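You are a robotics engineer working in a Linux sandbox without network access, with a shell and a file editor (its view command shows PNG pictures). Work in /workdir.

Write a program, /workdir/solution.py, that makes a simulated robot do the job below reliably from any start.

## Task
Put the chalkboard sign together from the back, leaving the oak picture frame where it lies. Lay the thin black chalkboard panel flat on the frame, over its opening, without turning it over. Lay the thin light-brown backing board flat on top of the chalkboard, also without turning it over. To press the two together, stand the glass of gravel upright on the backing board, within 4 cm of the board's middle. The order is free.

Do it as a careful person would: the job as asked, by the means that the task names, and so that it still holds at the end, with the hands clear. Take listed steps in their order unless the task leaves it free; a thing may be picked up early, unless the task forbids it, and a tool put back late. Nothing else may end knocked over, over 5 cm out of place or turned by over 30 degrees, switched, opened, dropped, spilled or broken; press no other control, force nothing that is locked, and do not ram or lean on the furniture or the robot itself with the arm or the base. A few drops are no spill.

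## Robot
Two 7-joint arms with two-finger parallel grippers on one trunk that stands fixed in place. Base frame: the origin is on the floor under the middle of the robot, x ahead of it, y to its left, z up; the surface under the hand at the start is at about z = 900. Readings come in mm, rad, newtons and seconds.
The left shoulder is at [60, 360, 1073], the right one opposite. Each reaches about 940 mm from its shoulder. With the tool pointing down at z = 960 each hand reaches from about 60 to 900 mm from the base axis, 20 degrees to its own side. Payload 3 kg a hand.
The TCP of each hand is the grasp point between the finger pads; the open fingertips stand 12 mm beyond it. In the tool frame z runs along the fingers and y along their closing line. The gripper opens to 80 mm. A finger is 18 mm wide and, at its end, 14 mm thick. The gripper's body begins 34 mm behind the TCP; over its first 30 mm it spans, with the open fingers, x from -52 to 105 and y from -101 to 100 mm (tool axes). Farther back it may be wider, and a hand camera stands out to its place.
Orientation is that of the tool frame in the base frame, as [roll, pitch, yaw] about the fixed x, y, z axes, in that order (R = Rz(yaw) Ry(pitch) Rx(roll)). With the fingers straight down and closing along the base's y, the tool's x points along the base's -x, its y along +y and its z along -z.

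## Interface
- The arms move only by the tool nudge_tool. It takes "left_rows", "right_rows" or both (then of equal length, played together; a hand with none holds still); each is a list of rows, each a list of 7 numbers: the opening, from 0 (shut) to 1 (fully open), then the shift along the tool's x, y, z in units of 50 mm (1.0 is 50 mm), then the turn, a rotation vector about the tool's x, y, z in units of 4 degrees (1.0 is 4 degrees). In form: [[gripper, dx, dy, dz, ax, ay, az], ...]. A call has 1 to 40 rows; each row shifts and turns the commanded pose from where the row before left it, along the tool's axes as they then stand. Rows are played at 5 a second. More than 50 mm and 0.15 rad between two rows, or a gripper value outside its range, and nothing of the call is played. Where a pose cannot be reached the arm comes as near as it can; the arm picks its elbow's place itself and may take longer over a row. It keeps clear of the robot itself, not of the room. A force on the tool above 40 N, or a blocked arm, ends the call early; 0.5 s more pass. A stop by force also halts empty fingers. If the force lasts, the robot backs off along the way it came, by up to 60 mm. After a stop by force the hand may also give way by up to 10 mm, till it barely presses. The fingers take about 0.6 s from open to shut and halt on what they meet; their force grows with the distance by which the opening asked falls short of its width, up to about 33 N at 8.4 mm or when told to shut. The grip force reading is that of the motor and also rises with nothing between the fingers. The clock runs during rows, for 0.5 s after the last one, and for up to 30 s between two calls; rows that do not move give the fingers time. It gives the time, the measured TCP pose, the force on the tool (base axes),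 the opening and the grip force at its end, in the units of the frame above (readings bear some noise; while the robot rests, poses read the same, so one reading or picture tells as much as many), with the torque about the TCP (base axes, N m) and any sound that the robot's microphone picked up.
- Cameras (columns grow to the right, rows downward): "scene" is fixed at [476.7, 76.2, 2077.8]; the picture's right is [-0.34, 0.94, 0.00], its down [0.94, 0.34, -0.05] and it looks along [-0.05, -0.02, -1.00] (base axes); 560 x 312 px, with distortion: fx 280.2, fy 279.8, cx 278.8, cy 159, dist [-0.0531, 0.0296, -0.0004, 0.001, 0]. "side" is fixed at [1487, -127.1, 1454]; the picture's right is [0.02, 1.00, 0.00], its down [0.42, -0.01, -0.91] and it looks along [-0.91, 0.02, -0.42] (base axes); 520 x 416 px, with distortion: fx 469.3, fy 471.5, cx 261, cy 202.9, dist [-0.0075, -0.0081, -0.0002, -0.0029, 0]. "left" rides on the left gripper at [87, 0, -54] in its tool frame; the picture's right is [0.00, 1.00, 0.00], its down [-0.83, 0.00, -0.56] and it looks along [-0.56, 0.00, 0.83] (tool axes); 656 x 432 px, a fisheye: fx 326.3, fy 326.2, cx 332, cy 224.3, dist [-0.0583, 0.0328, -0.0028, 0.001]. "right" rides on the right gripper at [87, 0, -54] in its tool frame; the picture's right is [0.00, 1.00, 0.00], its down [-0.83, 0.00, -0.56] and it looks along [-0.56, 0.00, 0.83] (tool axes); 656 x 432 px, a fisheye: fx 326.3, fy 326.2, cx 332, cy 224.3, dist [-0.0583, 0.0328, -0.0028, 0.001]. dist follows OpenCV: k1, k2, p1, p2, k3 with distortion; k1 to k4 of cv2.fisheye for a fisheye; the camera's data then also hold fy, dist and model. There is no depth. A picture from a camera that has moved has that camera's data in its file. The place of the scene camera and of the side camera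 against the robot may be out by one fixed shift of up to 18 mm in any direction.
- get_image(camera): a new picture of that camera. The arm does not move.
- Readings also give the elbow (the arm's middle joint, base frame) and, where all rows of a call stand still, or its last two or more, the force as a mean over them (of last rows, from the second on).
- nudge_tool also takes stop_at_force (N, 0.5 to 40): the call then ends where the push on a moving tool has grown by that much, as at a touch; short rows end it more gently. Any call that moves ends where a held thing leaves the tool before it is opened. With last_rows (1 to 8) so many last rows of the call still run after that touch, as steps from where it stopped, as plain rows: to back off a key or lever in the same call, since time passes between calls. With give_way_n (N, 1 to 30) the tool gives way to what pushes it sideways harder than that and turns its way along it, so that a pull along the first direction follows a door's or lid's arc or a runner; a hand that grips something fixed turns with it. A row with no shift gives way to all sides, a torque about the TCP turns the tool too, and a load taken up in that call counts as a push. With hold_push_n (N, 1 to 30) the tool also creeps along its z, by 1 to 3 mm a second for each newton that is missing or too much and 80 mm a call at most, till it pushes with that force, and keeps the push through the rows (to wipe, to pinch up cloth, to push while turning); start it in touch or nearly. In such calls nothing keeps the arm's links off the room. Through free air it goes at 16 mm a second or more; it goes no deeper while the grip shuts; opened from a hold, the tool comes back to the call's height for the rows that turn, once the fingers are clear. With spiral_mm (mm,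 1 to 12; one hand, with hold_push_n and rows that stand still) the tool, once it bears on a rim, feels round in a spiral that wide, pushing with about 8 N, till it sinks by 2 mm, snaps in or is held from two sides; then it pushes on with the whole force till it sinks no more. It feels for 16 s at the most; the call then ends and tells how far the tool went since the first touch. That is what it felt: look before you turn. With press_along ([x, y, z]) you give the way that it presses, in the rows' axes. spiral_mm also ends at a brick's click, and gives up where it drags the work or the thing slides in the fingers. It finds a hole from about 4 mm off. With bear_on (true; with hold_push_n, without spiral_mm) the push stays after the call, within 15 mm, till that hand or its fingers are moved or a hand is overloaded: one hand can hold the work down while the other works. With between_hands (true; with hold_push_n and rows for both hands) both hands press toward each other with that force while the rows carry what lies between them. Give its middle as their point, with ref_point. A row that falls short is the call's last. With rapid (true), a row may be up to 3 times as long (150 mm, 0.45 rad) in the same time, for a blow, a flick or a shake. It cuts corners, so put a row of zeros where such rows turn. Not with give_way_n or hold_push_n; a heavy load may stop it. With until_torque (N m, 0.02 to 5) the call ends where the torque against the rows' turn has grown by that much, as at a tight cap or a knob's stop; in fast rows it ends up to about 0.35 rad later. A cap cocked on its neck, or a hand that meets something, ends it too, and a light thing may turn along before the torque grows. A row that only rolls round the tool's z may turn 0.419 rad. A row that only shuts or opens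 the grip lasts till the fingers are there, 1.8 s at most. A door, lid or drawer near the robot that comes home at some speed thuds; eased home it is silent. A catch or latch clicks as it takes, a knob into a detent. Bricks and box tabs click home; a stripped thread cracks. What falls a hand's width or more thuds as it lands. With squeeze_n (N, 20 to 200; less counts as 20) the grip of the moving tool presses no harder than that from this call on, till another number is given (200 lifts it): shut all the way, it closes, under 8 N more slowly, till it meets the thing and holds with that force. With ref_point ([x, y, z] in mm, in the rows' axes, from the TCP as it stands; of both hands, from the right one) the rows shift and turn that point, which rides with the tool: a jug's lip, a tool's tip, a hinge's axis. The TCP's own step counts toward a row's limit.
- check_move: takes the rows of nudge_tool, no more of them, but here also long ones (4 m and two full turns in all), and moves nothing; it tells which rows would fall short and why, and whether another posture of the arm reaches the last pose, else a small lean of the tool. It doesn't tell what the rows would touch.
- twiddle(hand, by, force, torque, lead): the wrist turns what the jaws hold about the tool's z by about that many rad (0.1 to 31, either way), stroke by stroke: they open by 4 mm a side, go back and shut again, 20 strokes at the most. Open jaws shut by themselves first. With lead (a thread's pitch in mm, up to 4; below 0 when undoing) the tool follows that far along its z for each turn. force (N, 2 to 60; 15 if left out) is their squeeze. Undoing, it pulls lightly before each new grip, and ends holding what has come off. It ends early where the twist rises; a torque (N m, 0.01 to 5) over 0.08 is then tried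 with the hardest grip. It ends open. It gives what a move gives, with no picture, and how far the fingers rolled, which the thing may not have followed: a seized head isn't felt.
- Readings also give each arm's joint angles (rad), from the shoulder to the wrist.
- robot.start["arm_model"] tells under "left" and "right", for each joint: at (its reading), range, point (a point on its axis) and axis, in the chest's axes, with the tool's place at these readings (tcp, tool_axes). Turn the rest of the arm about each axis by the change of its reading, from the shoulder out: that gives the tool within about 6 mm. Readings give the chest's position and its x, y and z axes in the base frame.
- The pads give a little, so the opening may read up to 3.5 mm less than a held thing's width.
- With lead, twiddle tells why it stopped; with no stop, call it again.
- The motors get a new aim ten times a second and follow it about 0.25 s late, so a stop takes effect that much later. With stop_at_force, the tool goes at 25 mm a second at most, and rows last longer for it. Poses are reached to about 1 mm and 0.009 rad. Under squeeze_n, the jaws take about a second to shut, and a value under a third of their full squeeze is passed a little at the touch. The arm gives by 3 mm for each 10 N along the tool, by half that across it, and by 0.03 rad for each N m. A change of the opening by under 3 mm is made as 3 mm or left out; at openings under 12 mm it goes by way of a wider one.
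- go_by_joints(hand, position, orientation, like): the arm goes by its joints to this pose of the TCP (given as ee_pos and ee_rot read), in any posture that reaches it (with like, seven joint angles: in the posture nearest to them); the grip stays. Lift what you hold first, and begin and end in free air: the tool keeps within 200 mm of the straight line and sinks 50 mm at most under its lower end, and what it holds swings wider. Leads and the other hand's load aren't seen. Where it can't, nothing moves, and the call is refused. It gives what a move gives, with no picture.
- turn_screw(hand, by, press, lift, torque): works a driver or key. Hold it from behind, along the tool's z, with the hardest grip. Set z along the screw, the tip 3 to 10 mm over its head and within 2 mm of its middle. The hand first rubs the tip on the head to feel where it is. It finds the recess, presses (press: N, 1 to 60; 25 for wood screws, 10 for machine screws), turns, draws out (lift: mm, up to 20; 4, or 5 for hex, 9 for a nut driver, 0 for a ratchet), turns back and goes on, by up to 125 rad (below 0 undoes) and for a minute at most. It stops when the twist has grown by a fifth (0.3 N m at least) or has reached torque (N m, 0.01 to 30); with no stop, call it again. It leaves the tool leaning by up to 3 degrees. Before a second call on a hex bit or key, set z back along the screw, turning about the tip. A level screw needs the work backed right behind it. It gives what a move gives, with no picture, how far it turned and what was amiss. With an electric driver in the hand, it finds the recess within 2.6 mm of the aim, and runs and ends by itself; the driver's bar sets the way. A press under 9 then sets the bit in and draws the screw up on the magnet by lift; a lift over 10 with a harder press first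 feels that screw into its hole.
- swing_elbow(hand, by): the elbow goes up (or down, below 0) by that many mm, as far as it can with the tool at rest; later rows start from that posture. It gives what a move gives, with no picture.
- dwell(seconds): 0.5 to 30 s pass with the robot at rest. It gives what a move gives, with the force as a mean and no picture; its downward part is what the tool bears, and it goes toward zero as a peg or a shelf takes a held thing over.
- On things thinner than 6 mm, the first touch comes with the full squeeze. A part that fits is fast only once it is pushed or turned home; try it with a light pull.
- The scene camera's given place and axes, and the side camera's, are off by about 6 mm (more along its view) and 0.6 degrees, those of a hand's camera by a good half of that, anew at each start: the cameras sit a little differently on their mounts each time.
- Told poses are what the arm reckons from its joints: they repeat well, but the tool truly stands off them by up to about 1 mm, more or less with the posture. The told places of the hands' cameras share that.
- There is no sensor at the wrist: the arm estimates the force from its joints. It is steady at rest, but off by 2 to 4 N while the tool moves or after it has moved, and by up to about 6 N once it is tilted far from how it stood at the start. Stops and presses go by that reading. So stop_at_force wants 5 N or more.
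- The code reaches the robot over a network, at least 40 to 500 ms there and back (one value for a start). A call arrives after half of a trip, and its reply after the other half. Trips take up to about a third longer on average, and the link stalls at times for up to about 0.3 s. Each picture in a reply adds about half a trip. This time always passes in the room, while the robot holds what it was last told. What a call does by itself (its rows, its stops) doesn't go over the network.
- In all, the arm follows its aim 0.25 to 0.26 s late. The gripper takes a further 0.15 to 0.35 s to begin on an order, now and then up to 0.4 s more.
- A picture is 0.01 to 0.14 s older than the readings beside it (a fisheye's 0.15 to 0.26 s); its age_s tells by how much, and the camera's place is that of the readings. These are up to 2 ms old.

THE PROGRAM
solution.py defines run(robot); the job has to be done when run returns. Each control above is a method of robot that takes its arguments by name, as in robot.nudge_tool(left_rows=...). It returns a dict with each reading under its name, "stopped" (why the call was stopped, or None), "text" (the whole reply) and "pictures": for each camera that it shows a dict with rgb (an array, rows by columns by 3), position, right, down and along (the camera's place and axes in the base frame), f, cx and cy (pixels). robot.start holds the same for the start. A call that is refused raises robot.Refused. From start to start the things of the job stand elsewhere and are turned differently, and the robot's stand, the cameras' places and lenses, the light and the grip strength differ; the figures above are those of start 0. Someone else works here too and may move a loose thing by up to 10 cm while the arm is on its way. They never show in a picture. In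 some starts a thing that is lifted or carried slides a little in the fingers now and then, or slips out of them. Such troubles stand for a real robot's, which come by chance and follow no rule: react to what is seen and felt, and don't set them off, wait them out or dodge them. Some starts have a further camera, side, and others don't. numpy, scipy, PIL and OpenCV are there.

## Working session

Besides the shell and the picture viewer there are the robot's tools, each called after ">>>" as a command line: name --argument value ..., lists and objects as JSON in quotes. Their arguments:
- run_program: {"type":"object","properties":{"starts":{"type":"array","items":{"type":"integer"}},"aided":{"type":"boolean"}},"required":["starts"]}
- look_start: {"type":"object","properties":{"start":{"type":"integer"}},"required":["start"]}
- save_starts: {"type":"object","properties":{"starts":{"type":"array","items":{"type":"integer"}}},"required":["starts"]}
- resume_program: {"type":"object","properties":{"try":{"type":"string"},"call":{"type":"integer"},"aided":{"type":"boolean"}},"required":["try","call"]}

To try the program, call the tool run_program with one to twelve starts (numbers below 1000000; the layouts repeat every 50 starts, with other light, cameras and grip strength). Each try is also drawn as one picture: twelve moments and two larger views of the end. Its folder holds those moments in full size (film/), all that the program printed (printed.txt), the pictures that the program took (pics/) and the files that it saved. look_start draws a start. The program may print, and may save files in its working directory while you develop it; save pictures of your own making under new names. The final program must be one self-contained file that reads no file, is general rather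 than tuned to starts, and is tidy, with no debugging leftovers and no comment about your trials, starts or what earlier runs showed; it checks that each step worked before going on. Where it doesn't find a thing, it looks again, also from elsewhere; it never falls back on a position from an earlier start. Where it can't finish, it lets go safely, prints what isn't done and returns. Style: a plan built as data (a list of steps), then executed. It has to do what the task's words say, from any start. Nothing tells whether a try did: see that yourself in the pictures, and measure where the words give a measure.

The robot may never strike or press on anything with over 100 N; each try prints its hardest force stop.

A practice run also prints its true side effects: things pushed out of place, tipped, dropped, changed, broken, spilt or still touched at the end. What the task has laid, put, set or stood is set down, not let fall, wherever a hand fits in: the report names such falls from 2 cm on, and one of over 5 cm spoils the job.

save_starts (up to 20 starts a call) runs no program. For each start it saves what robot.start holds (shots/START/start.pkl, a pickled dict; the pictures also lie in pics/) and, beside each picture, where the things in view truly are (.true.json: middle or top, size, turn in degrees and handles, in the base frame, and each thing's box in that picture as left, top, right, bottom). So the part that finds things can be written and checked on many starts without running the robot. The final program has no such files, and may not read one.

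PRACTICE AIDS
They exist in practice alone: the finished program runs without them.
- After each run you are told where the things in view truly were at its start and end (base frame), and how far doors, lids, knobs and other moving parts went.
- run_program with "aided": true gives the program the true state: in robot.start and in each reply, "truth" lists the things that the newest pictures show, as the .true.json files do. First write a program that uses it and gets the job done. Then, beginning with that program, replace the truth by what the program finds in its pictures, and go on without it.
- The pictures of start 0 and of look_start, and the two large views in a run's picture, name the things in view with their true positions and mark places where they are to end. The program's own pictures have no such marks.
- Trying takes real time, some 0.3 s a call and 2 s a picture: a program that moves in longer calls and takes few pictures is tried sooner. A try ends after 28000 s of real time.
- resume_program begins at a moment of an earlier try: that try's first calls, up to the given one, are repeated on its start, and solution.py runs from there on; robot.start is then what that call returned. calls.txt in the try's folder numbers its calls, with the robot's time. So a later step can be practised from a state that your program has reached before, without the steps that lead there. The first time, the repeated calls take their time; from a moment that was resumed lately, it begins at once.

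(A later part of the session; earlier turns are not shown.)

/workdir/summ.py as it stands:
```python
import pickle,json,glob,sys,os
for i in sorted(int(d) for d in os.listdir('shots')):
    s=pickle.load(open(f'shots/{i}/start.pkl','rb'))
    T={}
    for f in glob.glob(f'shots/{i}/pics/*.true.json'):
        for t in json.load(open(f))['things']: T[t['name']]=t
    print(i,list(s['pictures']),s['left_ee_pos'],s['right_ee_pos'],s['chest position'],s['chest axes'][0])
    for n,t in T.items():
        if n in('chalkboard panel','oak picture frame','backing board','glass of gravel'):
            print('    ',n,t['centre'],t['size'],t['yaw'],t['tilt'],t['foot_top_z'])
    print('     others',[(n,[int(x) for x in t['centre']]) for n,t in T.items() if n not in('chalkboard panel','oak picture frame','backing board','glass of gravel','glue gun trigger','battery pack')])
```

View /workdir/v/a.png

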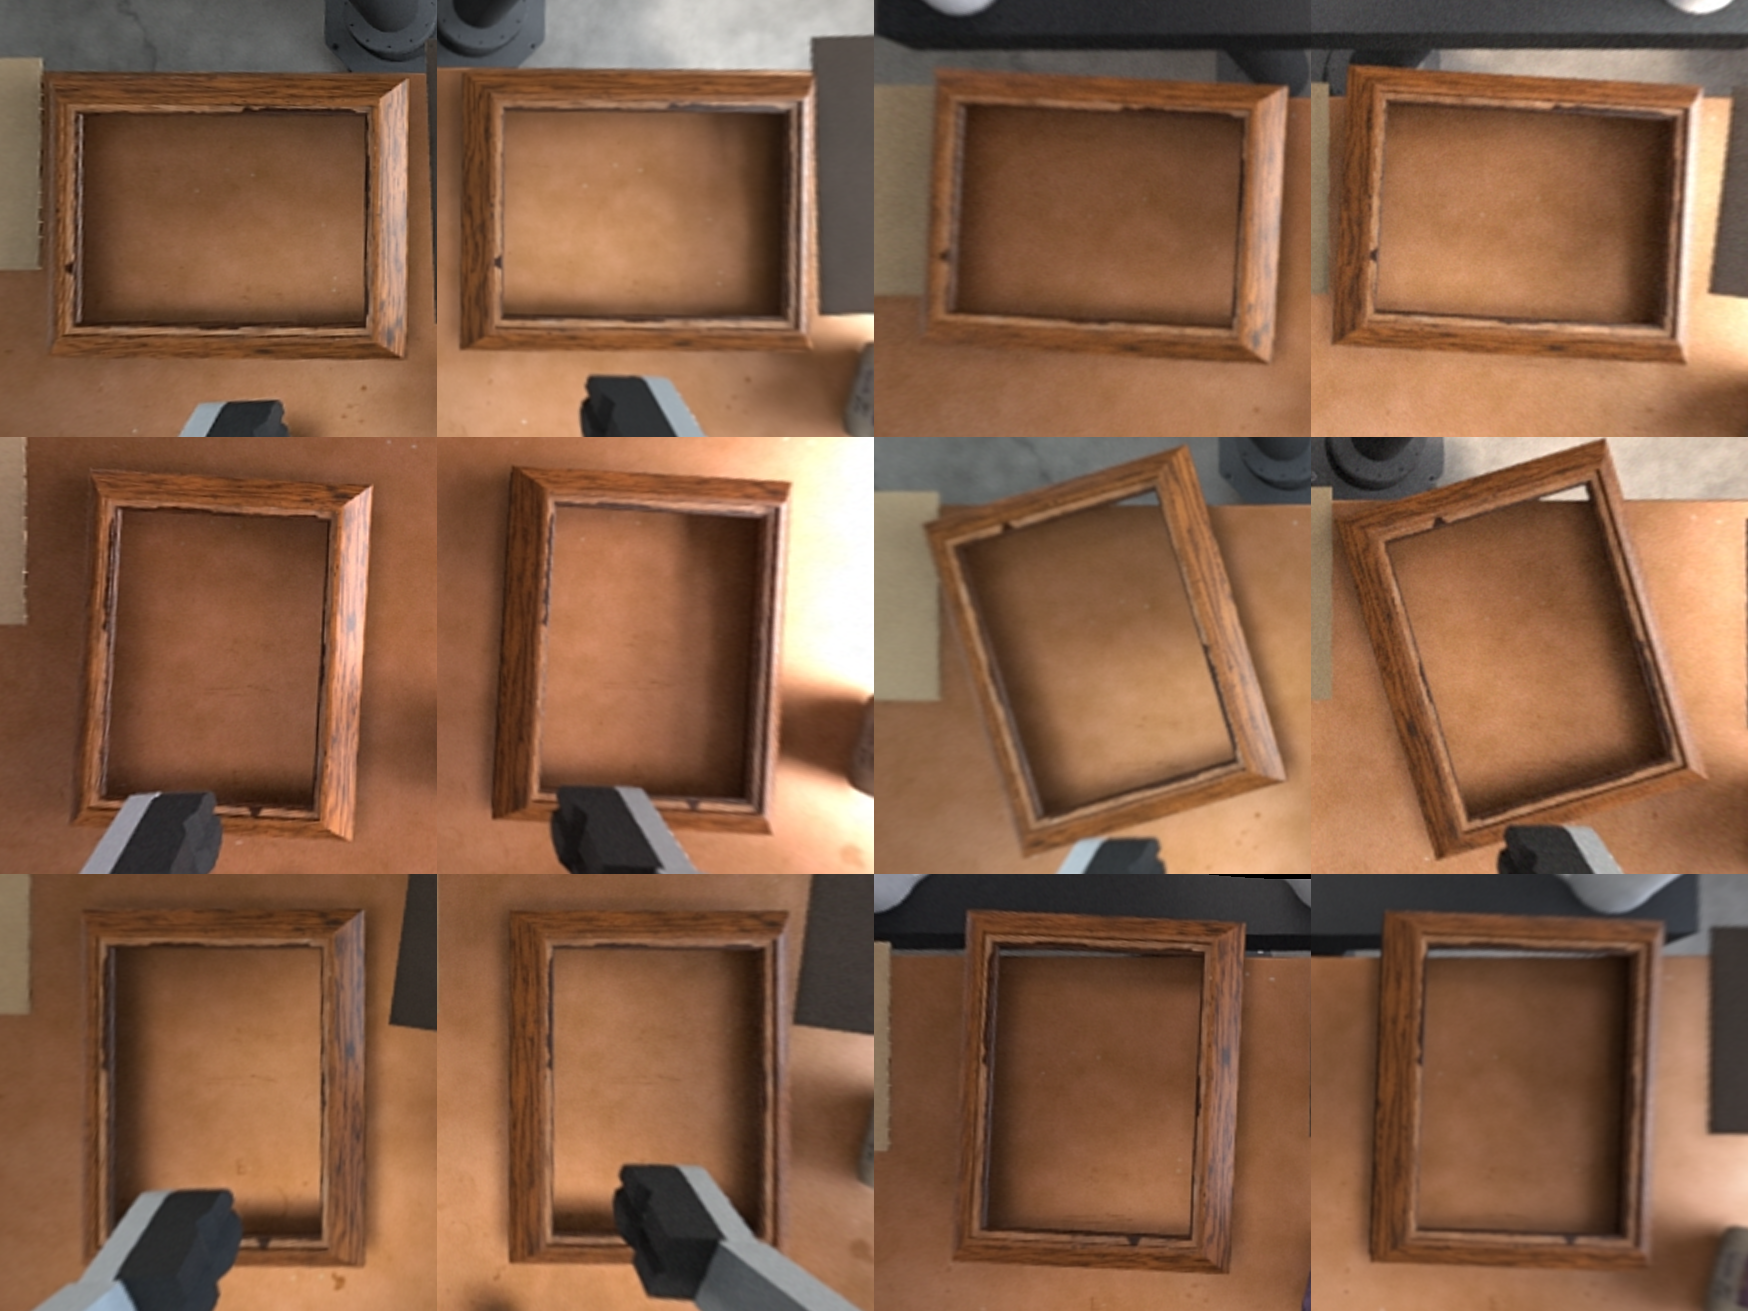

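```bash
cd /workdir; ls; ls dev runs; cat dev/base.py; cat dev/cam.py; cat dev/kin.py
```

```text
dev
mont.py
pics
runs
shots
solution.py
start0
summ.py
v
dev:
base.py
cam.py
e1.py
e2.py
e3.py
e4.py
e5.py
e6.py
kin.py
study1.py
study2.py

runs:
003_start0
004_start4
005_start4
006_start4
007_start4
008_start0
008_start1
008_start15
008_start16
008_start20
008_start21
008_start23
008_start26
008_start29
008_start5
008_start6
008_start8
import numpy as np, cv2, pickle
from scipy.spatial.transform import Rotation as Rot
np.set_printoptions(precision=2,suppress=True,linewidth=160)
def unit(v):
    v=np.asarray(v,float); return v/np.linalg.norm(v)
def Rz(a): return Rot.from_euler('z',a).as_matrix()
def down(yaw=0): return Rz(yaw)@np.diag([-1.,1,-1])
def axes(z,y):
    z=unit(z); y=np.asarray(y,float); y=unit(y-z*(y@z)); return np.column_stack([np.cross(y,z),y,z])
class B:
    def __init__(s,robot):
        s.r=robot; s.last=robot.start; s.grip={h:min(1,s.last[h+'_gripper_width']/80) for h in('left','right')}; s.n=0
    def pose(s,h):
        return np.array(s.last[h+'_ee_pos'],float),Rot.from_euler('xyz',s.last[h+'_ee_rot']).as_matrix()
    def rows(s,h,way,grip=None,step=40,ang=0.12):
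        p,R=s.pose(h); g=s.grip[h] if grip is None else grip; rows=[]
        for p1,R1 in way:
            p1=np.asarray(p1,float); R1=R if R1 is None else R1
            w=Rot.from_matrix(R.T@R1).as_rotvec(); n=max(1,int(np.ceil(max(np.linalg.norm(p1-p)/step,np.linalg.norm(w)/ang))))
            d=(p1-p)/n
            for k in range(n):
                rows.append([g,*(R.T@d/50),*(w/n/np.radians(4))]); R=R@Rot.from_rotvec(w/n).as_matrix()
            p=p1
        return [[float(x) for x in r] for r in rows]
    def move(s,h,way,grip=None,step=40,ang=0.12,**k):
        rows=s.rows(h,way,grip,step,ang)
        if grip is not None: s.grip[h]=grip
        for i in range(0,len(rows),40):
            s.last=s.r.nudge_tool(**{h+'_rows':rows[i:i+40]},**k)
            if s.last['stopped']: break
        s.show(h); return s.last
    def hold(s,h,grip,n=4,**k):
        s.grip[h]=grip; s.last=s.r.nudge_tool(**{h+'_rows':[[grip,0,0,0,0,0,0]]*n},**k); s.show(h)
    def joints(s,h,p,R,like=None):
        k={} if like is None else {'like':[float(x) for x in like]}
        s.last=s.r.go_by_joints(hand=h,position=[float(x) for x in p],orientation=[float(x) for x in Rot.from_matrix(R).as_euler('xyz')],**k); s.show(h)
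    def show(s,h):
        l=s.last; print(h,'t',l['time'],'p',l[h+'_ee_pos'],'r',l[h+'_ee_rot'],'F',l[h+'_contact_force'],'T',l[h+'_ft_torque'],'w',l[h+'_gripper_width'],l[h+'_finger_force'],'q',l[h+'_joint angles'],'stop',l['stopped'])
    def pic(s,c,name=None):
        r=s.r.get_image(camera=c); p=r['pictures'][c]
        if name: pickle.dump((p,r.get('truth')),open(name+'.pkl','wb')); cv2.imwrite(name+'.png',p['rgb'][...,::-1])
        return p
    def truth(s,name):
        for c in ('scene','side','left','right'):
            try: r=s.r.get_image(camera=c)
            except Exception: continue
            for t in r.get('truth',[]):
                if t['name']==name: return t
def Ry(a): return Rot.from_euler('y',a).as_matrix()
def side(h,psi,pitch):
    sg=1 if h=='left' else -1
    psi,pitch=np.radians([psi,pitch])
    z=[np.cos(psi)*np.cos(pitch),-sg*np.sin(psi)*np.cos(pitch),-np.sin(pitch)]
    return axes(z,[0,0,-sg])
CAM=np.array([87.,0,-54]); SIGHT=np.array([-np.sin(0.42),0,np.cos(0.42)])
def eye(pos,target,yaw=0):
    a=unit(np.array(target,float)-pos); y=Rz(yaw)@[0,1,0]
    R=axes(a,y)@axes(SIGHT,[0,1,0]).T
    return np.array(pos,float)-R@CAM,R
def both(b,L,Rr):
    l=b.rows('left',L,1,45,0.14); r=b.rows('right',Rr,1,45,0.14); n=max(len(l),len(r))
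    l+=[[1,0,0,0,0,0,0]]*(n-len(l)); r+=[[1,0,0,0,0,0,0]]*(n-len(r))
    b.last=b.r.nudge_tool(left_rows=l,right_rows=r)
    if b.last['stopped']: print(b.last['stopped'])
import numpy as np, cv2
def project(pic,P):
    d=np.asarray(P,float)-pic['position']
    x,y,z=d@pic['right'],d@pic['down'],d@pic['along']; k=pic['dist']
    if pic['model']=='fisheye':
        r=np.hypot(x,y)+1e-9; t=np.arctan2(r,z); t2=t*t
        s=t*(1+t2*(k[0]+t2*(k[1]+t2*(k[2]+t2*k[3]))))/r; u,v=x*s,y*s; ok=t<1.02
    else:
        ok=z>1; z=np.where(ok,z,1); x=x/z;y=y/z; r2=x*x+y*y; g=1+r2*(k[0]+r2*(k[1]+r2*k[4])); ok&=r2<2
        u=x*g+2*k[2]*x*y+k[3]*(r2+2*x*x); v=y*g+k[2]*(r2+2*y*y)+2*k[3]*x*y
    u=pic['f']*u+pic['cx']; v=pic['fy']*v+pic['cy']; h,w=pic['rgb'].shape[:2]
    return u,v,ok&(u>=0)&(v>=0)&(u<=w-1)&(v<=h-1)
def ortho(pic,x0,x1,y0,y1,z,res):
    X,Y=np.meshgrid(np.arange(x0,x1,res),np.arange(y0,y1,res),indexing='ij')
    u,v,ok=project(pic,np.stack([X,Y,np.full_like(X,z,dtype=float)],-1))
    im=cv2.remap(pic['rgb'],u.astype('f4'),v.astype('f4'),cv2.INTER_CUBIC); im[~ok]=0
    return im
import numpy as np
from scipy.spatial.transform import Rotation as Rot
class Arm:
    def __init__(s,start,h):
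        m=start['arm_model'][h]; c=np.array(start['chest position'])
        s.q0=np.array(m['at']); s.lim=np.array(m['range']); s.pt=np.array(m['point'])+c; s.ax=np.array(m['axis']); s.ax/=np.linalg.norm(s.ax,axis=1)[:,None]
        s.p0=np.array(m['tcp'])+c; s.R0=Rot.from_matrix(np.array(m['tool_axes']).T).as_matrix()
        s.K=np.array([np.cross(np.eye(3),a) for a in s.ax]); s.K2=s.K@s.K
    def fk(s,q):
        q=np.atleast_2d(q); n=len(q); d=q-s.q0
        R=np.tile(np.eye(3),(n,1,1)); t=np.zeros((n,3)); P=np.empty((n,7,3)); A=np.empty((n,7,3))
        for j in range(7):
            P[:,j]=R@s.pt[j]+t; A[:,j]=R@s.ax[j]
            R=R@(np.eye(3)+np.sin(d[:,j,None,None])*s.K[j]+(1-np.cos(d[:,j,None,None]))*s.K2[j]); t=P[:,j]-R@s.pt[j]
        return R@s.p0+t,R@s.R0,P,A
    def ik(s,p,R,q,it=60,margin=0.05):
        q=np.array(np.atleast_2d(q),float)
        for _ in range(it):
            pp,RR,P,A=s.fk(q)
            e=np.concatenate([(p-pp)/300,Rot.from_matrix(R@RR.transpose(0,2,1)).as_rotvec()],1)
            J=np.concatenate([np.cross(A,pp[:,None]-P)/300,A],2).transpose(0,2,1)
            dq=(J.transpose(0,2,1)@np.linalg.solve(J@J.transpose(0,2,1)+1e-3*np.eye(6),e[...,None]))[...,0]
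            dq*=np.minimum(1,0.4/np.abs(dq).max(1,keepdims=True).clip(1e-9))
            q=np.clip(q+dq,s.lim[:,0]+margin,s.lim[:,1]-margin)
        return q,np.linalg.norm(e,axis=1)<0.004
```

```bash
cd /workdir; cat dev/e4.py; cat dev/e3.py; cat dev/e5.py; cat dev/e6.py; python3 summ.py | head -50; nproc; free -g
```

```text
def run(robot):
    b=B(robot); h='left'; b.grip[h]=0
    def T(): 
        t=b.truth('chalkboard panel'); print('TRUTH',t['centre'],t['yaw'],t['tilt'],t['foot_top_z']); return np.array(t['centre']),np.radians(t['yaw'])
    c=np.array([410,2,0.]); u=np.array([0,-1.,0]); Z=np.array([0,0,1.]); L=334
    far=c+u*(L/2)+Z*937.5
    th=np.radians(15); R=side(h,90,15); p=far-(L-10)*R[:,2]
    b.move(h,[(p+[0,0,20],R)],step=15,ang=0.04); T()
    b.move(h,[(p,R)],step=5); T(); b.pic('side','s1')
    b.last=robot.nudge_tool(left_rows=[[g,0,0,0,0,0,0] for g in (.15,.3,.45,.6,.75,.9,1,1,1)]); b.grip[h]=1; b.show(h); T(); b.pic('side','s2'); b.pic('left','l2')
    def tool(tip,pitch):
        R=side(h,90,pitch); dn=R[:,1]*np.sign(-R[2,1]); return tip-40*dn-12*R[:,2],R
    def rest(height,inside,pitch):
        e=far-u*np.sqrt(L*L-height**2)+Z*(height-1)
        return tool(e+inside*side(h,90,pitch)[:,2],pitch)
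    b.move(h,[rest(40,16,30)],step=5,ang=0.04); T()
    b.move(h,[rest(27,10,48)],step=5,ang=0.04); T(); b.pic('side','s3'); b.pic('left','l3')
    b.move(h,[tool(c-u*(L/2)+Z*953.5,48)],step=3); T()
    b.move(h,[tool(c-u*(L/2+6)+Z*950,48)],step=3); T()
    b.move(h,[tool(c-u*(L/2+20)+Z*955,48)],step=3); T()
    b.move(h,[([480,0,1200],down())]); T(); b.pic('left','l4')
def run(robot):
    b=B(robot); h='left'; xe=260
    def T(): 
        t=b.truth('chalkboard panel'); print('TRUTH',t['centre'],t['yaw'],t['tilt'],t['foot_top_z']); return np.array(t['centre']),np.radians(t['yaw'])
    R=Ry(np.radians(25))@down()
    b.move(h,[([480,400,1200],down()),([380,410,1000],R),([380,410,935],R)],grip=1)
    b.move(h,[([380,410,900],R)],step=4,stop_at_force=5)
    p,_=b.pose(h); p[2]-=3
    b.move(h,[(p,R),(p+[-50,25,0],Rz(0.4)@R)],step=8,ang=0.04)
    p,R1=b.pose(h)
    b.move(h,[(p+[0,0,30],R1),(p+[60,0,200],R1)]); c,a=T()
    # corner grip
    g=c+Rz(a)@[-124.5+14,167-10,2]; Rg=side(h,55,0); z=Rg[:,2]
    b.move(h,[([350,600,1100],side(h,70,45)),(g-50*z+[0,0,130],Rg),(g-50*z,Rg)],grip=0.5)
    b.pic('left','pre')
    b.move(h,[(g,Rg)],step=10)
    b.hold(h,0); T(); b.pic('left','held')
    c2=np.array([xe+38,445,901]); a2=np.radians(32)
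    g2=c2+Rz(a2)@[-124.5+14,167-10,2]; R2=Rz(a2-a)@Rg
    b.move(h,[(g2,R2)],step=10,ang=0.04); T()
    b.hold(h,0.4); c,a=T()
    g3=c+Rz(a)@[0,167-10,2]; R3=side(h,90-np.degrees(a),0)
    b.move(h,[(g2-45*R2[:,2],R2),(g3-45*R3[:,2],R3),(g3,R3)],step=20)
    b.hold(h,0); T()
    b.move(h,[(g3+[0,0,30],R3)],step=10); T(); b.last=robot.dwell(seconds=3); b.show(h); T()
    b.move(h,[(g3+[0,0,130],R3)],step=20); T()
    b.move(h,[([330,400,1035],side(h,80,0)),([410,159,1035],side(h,90,0))],step=25,ang=0.06); T()
    b.pic('side','side'); b.pic('right','right')
def run(robot):
    b=B(robot); h='left'
    def T(): 
        r=robot.get_image(camera='left')
        for t in r['truth']:
            if t['name'] in('chalkboard panel','oak picture frame'): print('TRUTH',t['name'],t['centre'],t['yaw'],t['tilt'],t['foot_top_z'])
    R=down()
    for d in ([4,0,0],[5,0,0],[-10,0,0],[0,8,0],[0,-12,0]):
        b.move(h,[([410,0,965],R)])
        b.move(h,[([410,0,940],R)],step=3,stop_at_force=5)
        p,_=b.pose(h); p[2]-=2
        b.move(h,[(p,R),(p+d,R)],step=1.5)
        b.move(h,[(p+d+[0,0,25],R),([430,0,1150],Ry(0.4)@R)]); T()
def run(robot):
    b=B(robot); b.show=lambda h:None
    up=lambda h:(b.pose(h)[0]*[1,1,0]+[0,0,1250],None)
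    both(b,[up('left'),eye([470,300,1420],[470,260,900])],[up('right'),eye([470,-300,1420],[470,-260,900])])
    b.pic('left','L1'); b.pic('right','R1')
    both(b,[eye([600,220,1380],[780,120,900])],[eye([600,-220,1380],[780,-120,900])])
    b.pic('left','L2'); b.pic('right','R2')
    fr=[t for t in robot.start['truth'] if t['name']=='oak picture frame'][0]['centre']
    both(b,[eye([fr[0],fr[1]+40,1380],[fr[0],fr[1],900],-np.pi/2)],[eye([470,-450,1420],[470,-400,900])])
    b.pic('left','L3'); print(b.last['left_joint angles'])
    both(b,[eye([470,450,1420],[470,400,900])],[eye([470,-450,1420],[470,-400,900])])
    both(b,[eye([470,450,1420],[470,400,900])],[eye([430,20,1400],[400,430,900])])
    b.pic('right','R3'); print(b.last['right_joint angles'],b.last['right_ee_pos'])
    pickle.dump(robot.start['truth'],open('truth.pkl','wb'))
0 ['scene', 'right', 'left', 'side'] [543.7, 102.0, 1204.8] [512.8, -328.9, 1147.5] [-0.1, -0.1, 1072.9] [1.0, 0.0, 0.0]
     chalkboard panel [483.0, 349.0, 901.0] [249.0, 334.0, 2.0] -88.0 0 [900.0, 902.0]
     oak picture frame [530.0, 0.0, 921.0] [319.0, 404.0, 42.0] 0.0 0 [900.0, 942.0]
     backing board [470.0, -400.0, 901.0] [249.0, 334.0, 2.0] -180.0 0 [900.0, 902.0]
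     glass of gravel [818.0, 54.0, 950.0] [75.0, 73.0, 100.0] 143.0 0 [900.0, 1000.0]
     others [('cotton rag', [667, -472, 907]), ('cordless glue gun', [793, 293, 1025]), ('lettering sheet', [855, -462, 900]), ('masking tape', [600, -695, 912]), ('chalk marker', [689, -670, 908])]
1 ['scene', 'right', 'left', 'side'] [477.6, 85.5, 1209.5] [462.5, -374.7, 1128.2] [-0.0, 0.0, 1073.0] [1.0, 0.0, 0.0]
     chalkboard panel [441.0, 397.0, 901.0] [249.0, 334.0, 2.0] -7.0 0 [900.0, 902.0]
     oak picture frame [452.0, -21.0, 921.0] [319.0, 404.0, 42.0] -3.0 0 [900.0, 942.0]
     backing board [420.0, -400.0, 901.0] [249.0, 334.0, 2.0] -180.0 0 [900.0, 902.0]
     glass of gravel [907.0, -74.0, 950.0] [75.0, 73.0, 100.0] -109.0 0 [900.0, 1000.0]
     others [('cotton rag', [617, -472, 907]), ('glue gun switch', [704, 329, 1088]), ('cordless glue gun', [743, 293, 1025]), ('masking tape', [550, -695, 912]), ('chalk marker', [639, -670, 908]), ('lettering sheet', [805, -462, 900]), ('pencil', [665, -685, 904]), ('berry sprig', [392, -751, 912]), ('marker cap', [643, -723, 909])]
2 ['scene', 'right', 'left', 'side'] [616.6, 327.7, 1107.6] [507.8, -194.7, 1166.8] [0.0, 0.1, 1073.0] [1.0, -0.0002, 0.0]
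     chalkboard panel [470.0, 460.0, 901.0] [249.0, 334.0, 2.0] 0.0 0 [900.0, 902.0]
     oak picture frame [530.0, 50.0, 921.0] [319.0, 404.0, 42.0] 0.0 0 [900.0, 942.0]
     backing board [470.0, -350.0, 901.0] [249.0, 334.0, 2.0] 180.0 0 [900.0, 902.0]
     glass of gravel [880.0, 205.0, 950.0] [75.0, 73.0, 100.0] -108.0 0 [900.0, 1000.0]
     others [('cordless glue gun', [793, 342, 1025]), ('small foam pumpkin', [770, 650, 922]), ('cotton rag', [667, -422, 907]), ('acorn', [756, 705, 911])]
3 ['scene', 'right', 'left', 'side'] [670.3, 147.3, 1147.8] [499.8, -280.2, 1164.4] [0.1, 0.0, 1073.1] [1.0, -0.0002, 0.0]
     chalkboard panel [470.0, 410.0, 901.0] [249.0, 334.0, 2.0] 0.0 0 [900.0, 902.0]
     oak picture frame [530.0, 0.0, 921.0] [319.0, 404.0, 42.0] 0.0 0 [900.0, 942.0]
     backing board [470.0, -400.0, 901.0] [249.0, 334.0, 2.0] 180.0 0 [900.0, 902.0]
     glass of gravel [861.0, 16.0, 950.0] [75.0, 73.0, 100.0] -26.0 0 [900.0, 1000.0]
     others [('cordless glue gun', [793, 292, 1025]), ('cotton rag', [667, -472, 907])]
4 ['scene', 'right', 'left', 'side'] [623.5, 109.1, 1134.3] [554.3, -328.6, 1117.5] [0.1, 0.1, 1072.9] [1.0, 0.0, 0.0]
     chalkboard panel [370.0, 410.0, 901.0] [249.0, 334.0, 2.0] 0.0 0 [900.0, 902.0]
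     oak picture frame [410.0, 2.0, 921.0] [319.0, 404.0, 42.0] 0.0 0 [900.0, 942.0]
     backing board [370.0, -400.0, 901.0] [249.0, 334.0, 2.0] -180.0 0 [900.0, 902.0]
     glass of gravel [721.0, 81.0, 950.0] [75.0, 73.0, 100.0] 149.0 0 [900.0, 1000.0]
     others [('cordless glue gun', [693, 293, 1025]), ('glue gun switch', [654, 329, 1088]), ('cotton rag', [567, -472, 907]), ('lettering sheet', [755, -462, 900]), ('staple gun lever', [882, -346, 911]), ('chalk marker', [589, -670, 908]), ('masking tape', [500, -695, 912]), ('pencil', [615, -685, 904]), ('silk dahlia', [694, -690, 921]), ('marker cap', [593, -723, 909])]
5 ['scene', 'right', 'left', 'side'] [333.9, 35.4, 1156.5] [455.1, -336.9, 1138.0] [0.0, 0.0, 1073.1] [1.0, -0.0002, 0.0]
     chalkboard panel [370.0, 410.0, 901.0] [249.0, 334.0, 2.0] 0.0 0 [900.0, 902.0]
     oak picture frame [390.0, 26.0, 921.0] [319.0, 404.0, 42.0] -176.0 0 [900.0, 942.0]
     backing board [370.0, -400.0, 901.0] [249.0, 334.0, 2.0] 180.0 0 [900.0, 902.0]
     glass of gravel [785.0, -124.0, 950.0] [75.0, 73.0, 100.0] 139.0 0 [900.0, 1000.0]
     others [('cotton rag', [567, -472, 907]), ('lettering sheet', [755, -462, 900]), ('chalk marker', [589, -670, 908]), ('masking tape', [500, -695, 912]), ('cordless glue gun', [693, 292, 1025])]
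6 ['scene', 'right', 'left', 'side'] [513.8, 99.3, 1144.0] [463.3, -311.4, 1133.9] [0.0, -0.1, 1073.0] [1.0, 0.0, 0.0]
     chalkboard panel [391.0, 434.0, 901.0] [249.0, 334.0, 2.0] 86.0 0 [900.0, 902.0]
     oak picture frame [430.0, 0.0, 921.0] [319.0, 404.0, 42.0] 0.0 0 [900.0, 942.0]
     backing board [370.0, -400.0, 901.0] [249.0, 334.0, 2.0] -180.0 0 [900.0, 902.0]
     glass of gravel [622.0, -273.0, 950.0] [75.0, 73.0, 100.0] -157.0 0 [900.0, 1000.0]
     others [('cordless glue gun', [693, 293, 1025]), ('cotton rag', [567, -472, 907]), ('lettering sheet', [755, -462, 900]), ('chalk marker', [589, -670, 908]), ('masking tape', [500, -695, 912])]
7 ['scene', 'right', 'left', 'side'] [553.3, 139.8, 1138.8] [515.4, -384.1, 1113.8] [0.0, -0.0, 1073.0] [1.0, 0.0, 0.0]
     chalkboard panel [520.0, 410.0, 901.0] [249.0, 334.0, 2.0] 0.0 0 [900.0, 902.0]
     oak picture frame [562.0, -17.0, 921.0] [319.0, 404.0, 42.0] 0.0 0 [900.0, 942.0]
     backing board [520.0, -400.0, 901.0] [249.0, 334.0, 2.0] -180.0 0 [900.0, 902.0]
     glass of gravel [920.0, -217.0, 950.0] [75.0, 73.0, 100.0] 26.0 0 [900.0, 1000.0]
     others [('cotton rag', [717, -472, 907]), ('cordless glue gun', [843, 293, 1025]), ('glue gun switch', [804, 329, 1088]), ('masking tape', [650, -695, 912]), ('chalk marker', [739, -670, 908]), ('berry sprig', [492, -751, 912]), ('pencil', [765, -685, 904])]
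8 ['scene', 'right', 'left', 'side'] [632.4, 230.3, 1155.1] [552.7, -376.4, 1151.8] [0.1, -0.1, 1073.0] [1.0, 0.0, 0.0]
     chalkboard panel [434.0, 365.0, 901.0] [249.0, 334.0, 2.0] 93.0 0 [900.0, 902.0]
2
               total        used        free      shared  buff/cache   available
Mem:               3           0           3           0           0           3
Swap:              0           0           0Traceback (most recent call last):
  File "/workdir/summ.py", line 11, in <module>
    print('     others',[(n,[int(x) for x in t['centre']]) for n,t in T.items() if n not in('chalkboard panel','oak picture frame','backing board','glass of gravel','glue gun trigger','battery pack')])
    ~~~~~^^^^^^^^^^^^^^^^^^^^^^^^^^^^^^^^^^^^^^^^^^^^^^^^^^^^^^^^^^^^^^^^^^^^^^^^^^^^^^^^^^^^^^^^^^^^^^^^^^^^^^^^^^^^^^^^^^^^^^^^^^^^^^^^^^^^^^^^^^^^^^^^^^^^^^^^^^^^^^^^^^^^^^^^^^^^^^^^^^^^^^^^^^^^^^^^
BrokenPipeError: [Errno 32] Broken pipe
```

```bash
cd /workdir; cat > summ2.py <<'E'
import json,glob,pickle
for s in range(30):
    T={}
    for f in glob.glob(f'shots/{s}/pics/*.true.json'):
        d=json.load(open(f))
        L=d if isinstance(d,list) else d.get('things',d)
        for t in L: T[t['name']]=t
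    f=lambda n:'(%4d,%4d,%4d)'%(T[n]['centre'][0],T[n]['centre'][1],T[n]['yaw']) if n in T else '?'
    g=T['cordless glue gun']['centre']
    st=pickle.load(open(f'shots/{s}/start.pkl','rb'))
    print('%2d xe %d y0 %3d'%(s,g[0]-433,g[1]-293),'C',f('chalkboard panel'),'F',f('oak picture frame'),'B',f('backing board'),'G',f('glass of gravel'),'side' in st['pictures'])
E
python3 summ2.py; cat mont.py; python3 -c "
import pickle
s=pickle.load(open('shots/0/start.pkl','rb')); print(s.keys()); print(s['arm_model']['left']); print(s['text'][:1500])"
```

```text
 0 xe 360 y0   0 C ( 483, 349, -88) F ( 530,   0,   0) B ( 470,-400,-180) G ( 818,  54, 143) True
 1 xe 310 y0   0 C ( 441, 397,  -7) F ( 452, -21,  -3) B ( 420,-400,-180) G ( 907, -74,-109) True
 2 xe 360 y0  49 C ( 470, 460,   0) F ( 530,  50,   0) B ( 470,-350, 180) G ( 880, 205,-108) True
 3 xe 360 y0  -1 C ( 470, 410,   0) F ( 530,   0,   0) B ( 470,-400, 180) G ( 861,  16, -26) True
 4 xe 260 y0   0 C ( 370, 410,   0) F ( 410,   2,   0) B ( 370,-400,-180) G ( 721,  81, 149) True
 5 xe 260 y0  -1 C ( 370, 410,   0) F ( 390,  26,-176) B ( 370,-400, 180) G ( 785,-124, 139) True
 6 xe 260 y0   0 C ( 391, 434,  86) F ( 430,   0,   0) B ( 370,-400,-180) G ( 622,-273,-157) True
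 7 xe 410 y0   0 C ( 520, 410,   0) F ( 562, -17,   0) B ( 520,-400,-180) G ( 920,-217,  26) True
 8 xe 310 y0   0 C ( 434, 365,  93) F ( 444,  -8,  -3) B ( 420,-400,-180) G ( 736, 134,-104) True
 9 xe 360 y0  -1 C ( 470, 410,   0) F ( 530,   0,   0) B ( 470,-400, 180) G ( 865, -12, 128) True
10 xe 310 y0   0 C ( 420, 447,-180) F ( 480,   0,   0) B ( 420,-400,-180) G ( 857,  17,  87) True
11 xe 310 y0   0 C ( 472, 400,   1) F ( 480,   0,   0) B ( 420,-400,-180) G ( 903, -19,  82) True
12 xe 310 y0   0 C ( 420, 410,   0) F ( 480,   0,   0) B ( 420,-400,-180) G ( 727,-105,-167) True
13 xe 310 y0   0 C ( 420, 410,   0) F ( 466,   0,   2) B ( 420,-400,-180) G ( 929, -68, -89) True
14 xe 260 y0 -51 C ( 410, 362,   2) F ( 430, -50,   0) B ( 370,-450, 180) G ( 859, -31, -60) True
15 xe 310 y0  49 C ( 408, 535,   2) F ( 578,  55,  86) B ( 420,-350, 180) G ( 889, 110,-171) True
16 xe 360 y0   0 C ( 505, 422,-179) F ( 534, -22, -73) B ( 470,-400,-180) G ( 877,   7, -96) True
17 xe 360 y0 -50 C ( 486, 423,   2) F ( 530, -50,   0) B ( 470,-450,-180) G ( 872,-177, 118) True
18 xe 260 y0   0 C ( 376, 431,   6) F ( 430,   0,   0) B ( 370,-400,-180) G ( 743,  56,  71) True
import cv2,numpy as np,sys
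def mont(files,cols,out,scale=1):
    ims=[cv2.imread(f) for f in files]
    h=max(i.shape[0] for i in ims);w=max(i.shape[1] for i in ims)
    rows=(len(ims)+cols-1)//cols
    M=np.zeros((rows*h,cols*w,3),np.uint8)
    for k,i in enumerate(ims):
        cv2.putText(i,files[k][-32:],(2,12),0,0.4,(0,255,255),1)
        M[k//cols*h:k//cols*h+i.shape[0],k%cols*w:k%cols*w+i.shape[1]]=i
    if scale!=1: M=cv2.resize(M,None,fx=scale,fy=scale,interpolation=cv2.INTER_CUBIC if scale>1 else cv2.INTER_AREA)
    cv2.imwrite(out,M)
if __name__=='__main__':
    mont(sys.argv[4:],int(sys.argv[2]),sys.argv[1],float(sys.argv[3]))
dict_keys(['stopped', 'text', 'time', 'left_ee_pos', 'left_ee_rot', 'left_contact_force', 'left_ft_torque', 'left_gripper_width', 'left_finger_force', 'left_joint angles', 'left_elbow', 'right_ee_pos', 'right_ee_rot', 'right_contact_force', 'right_ft_torque', 'right_gripper_width', 'right_finger_force', 'right_joint angles', 'right_elbow', 'chest position', 'chest axes', 'pictures', 'arm_model'])
{'at': [0.3845, -0.04468, 0.10297, 1.77692, 0.00471, 1.41127, 0.48503], 'range': [[-2.86234, 2.86234], [-1.72788, 1.72788], [-2.86234, 2.86234], [0.10472, 3.03687], [-2.86234, 2.86234], [-0.57596, 3.12414], [-3.64774, 2.07694]], 'point': [[60.0, 360.0, 0.0], [60.0, 360.0, 0.0], [46.9, 365.3, 315.7], [119.7, 326.7, 319.3], [466.3, 142.8, 339.0], [466.3, 142.8, 339.0], [543.8, 101.8, 231.8]], 'axis': [[0.0, 0.0, -1.0], [0.3752, 0.927, 0.0], [0.0414, -0.0168, -0.999], [0.4684, 0.8835, 0.0046], [-0.8723, 0.4617, 0.1609], [0.4677, 0.8839, 0.0], [0.002, -0.001, 1.0]], 'slides': [False, False, False, False, False, False, False], 'tcp': [543.6, 101.9, 131.8], 'tool_axes': [[-1.0, 0.0016, 0.002], [0.0016, 1.0, 0.001], [-0.002, 0.001, -1.0]]}
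time: 0.0
left_ee_pos: [543.7, 102.0, 1204.8]
left_ee_rot: [3.14, -0.002, 3.14]
left_contact_force: [0.0, 0.0, 0.0]
left_ft_torque: [0.0, 0.0, 0.0]
left_gripper_width: 80.1
left_finger_force: 0.0
left_joint angles: [0.384, -0.045, 0.103, 1.777, 0.005, 1.412, 0.485]
left_elbow: [120.1, 326.8, 1392.0]
right_ee_pos: [512.8, -328.9, 1147.5]
right_ee_rot: [-3.142, 0.0, -3.142]
right_contact_force: [0.0, 0.0, 0.0]
right_ft_torque: [0.0, 0.0, 0.0]
right_gripper_width: 80.1
right_finger_force: 0.0
right_joint angles: [-0.012, -0.332, 0.072, 2.225, 0.024, 1.248, 0.047]
right_elbow: [34.9, -354.0, 1398.9]
chest position: [-0.1, -0.1, 1072.9]
chest axes: [[1.0, 0.0, 0.0], [0.0, 1.0, 0.0], [0.0, 0.0, 1.0]]Traceback (most recent call last):
  File "/workdir/summ2.py", line 9, in <module>
    g=T['cordless glue gun']['centre']
      ~^^^^^^^^^^^^^^^^^^^^^
KeyError: 'cordless glue gun'
```

View /workdir/start0/pics/000_side.png

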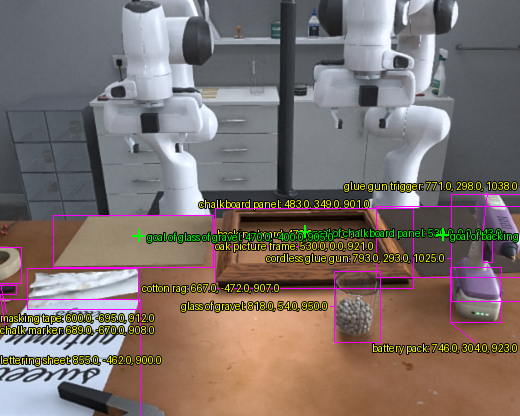

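```bash
cd /workdir; cat > summ2.py <<'E'
import json,glob,pickle
def truth(s):
    T={}
    for f in glob.glob(f'shots/{s}/pics/*.true.json'):
        d=json.load(open(f))
        L=d if isinstance(d,list) else d.get('things',d)
        for t in L: T[t['name']]=t
    return T
if __name__=='__main__':
  for s in range(18,30):
    T=truth(s)
    f=lambda n:'(%4d,%4d,%4d)'%(T[n]['centre'][0],T[n]['centre'][1],T[n]['yaw']) if n in T else '?'
    g=T['cordless glue gun']['centre'] if 'cordless glue gun' in T else [433,293]
    st=pickle.load(open(f'shots/{s}/start.pkl','rb'))
    print('%2d xe %d y0 %3d'%(s,g[0]-433,g[1]-293),'C',f('chalkboard panel'),'F',f('oak picture frame'),'B',f('backing board'),'G',f('glass of gravel'),'side' in st['pictures'])
  print(list(truth(19)))
  print(truth(0)['glass of gravel'])
E
python3 summ2.py; python3 - <<'E'
import pickle,cv2,numpy as np
ims=[]
for s in (16,21):
    row=[]
    for n in ('L1','R1','L2'):
        p,t=pickle.load(open(f'/workdir/runs/008_start{s}/{n}.pkl','rb')); row.append(p['rgb'][...,::-1])
    ims.append(np.hstack(row))
cv2.imwrite('/workdir/v/a.png',np.vstack(ims))
E
```

```text
18 xe 260 y0   0 C ( 376, 431,   6) F ( 430,   0,   0) B ( 370,-400,-180) G ( 743,  56,  71) True
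19 xe 0 y0   0 C ( 470, 360,   0) F ( 530, -50,   0) B ( 470,-450,-180) G ( 822,-300, -95) True
20 xe 310 y0   0 C ( 459, 370, 172) F ( 626,   5,  90) B ( 420,-400,-180) G ( 924,-164,  23) True
21 xe 260 y0  49 C ( 353, 486, 179) F ( 425,  75,  88) B ( 370,-350, 180) G ( 908,  22,  -5) True
22 xe 310 y0   0 C ( 420, 410,   0) F ( 480,   0,   0) B ( 420,-400,-180) G ( 762, 106, 117) True
23 xe 260 y0 -50 C ( 389, 396,-178) F ( 416, -63, -83) B ( 355,-466,   2) G ( 591,-330,  48) True
24 xe 260 y0 -51 C ( 370, 360,   0) F ( 430, -50,   0) B ( 376,-462,   1) G ( 847, -91, 128) True
25 xe 410 y0  -1 C ( 534, 416,-170) F ( 580,   0,   0) B ( 520,-400, 180) G ( 832,   9,  32) True
26 xe 260 y0  49 C ( 400, 446,  -7) F ( 582,  28, -85) B ( 370,-350, 180) G ( 902, -33,  52) True
27 xe 260 y0  50 C ( 370, 460,   0) F ( 430,  50,   0) B ( 370,-350,-180) G ( 888,  60,-108) True
28 xe 310 y0  -1 C ( 420, 410,   0) F ( 480,   0,   0) B ( 420,-400, 180) G ( 789,-276,-100) True
29 xe 310 y0  -1 C ( 420, 410,   0) F ( 631, -13,-177) B ( 420,-400, 180) G ( 899,-178, -19) True
['chalkboard panel', 'oak picture frame', 'backing board', 'glass of gravel', 'cotton rag']
{'name': 'glass of gravel', 'centre': [818.0, 54.0, 950.0], 'size': [75.0, 73.0, 100.0], 'yaw': 143.0, 'tilt': 0, 'foot_top_z': [900.0, 1000.0], 'box': [269, 273, 328, 354]}
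```

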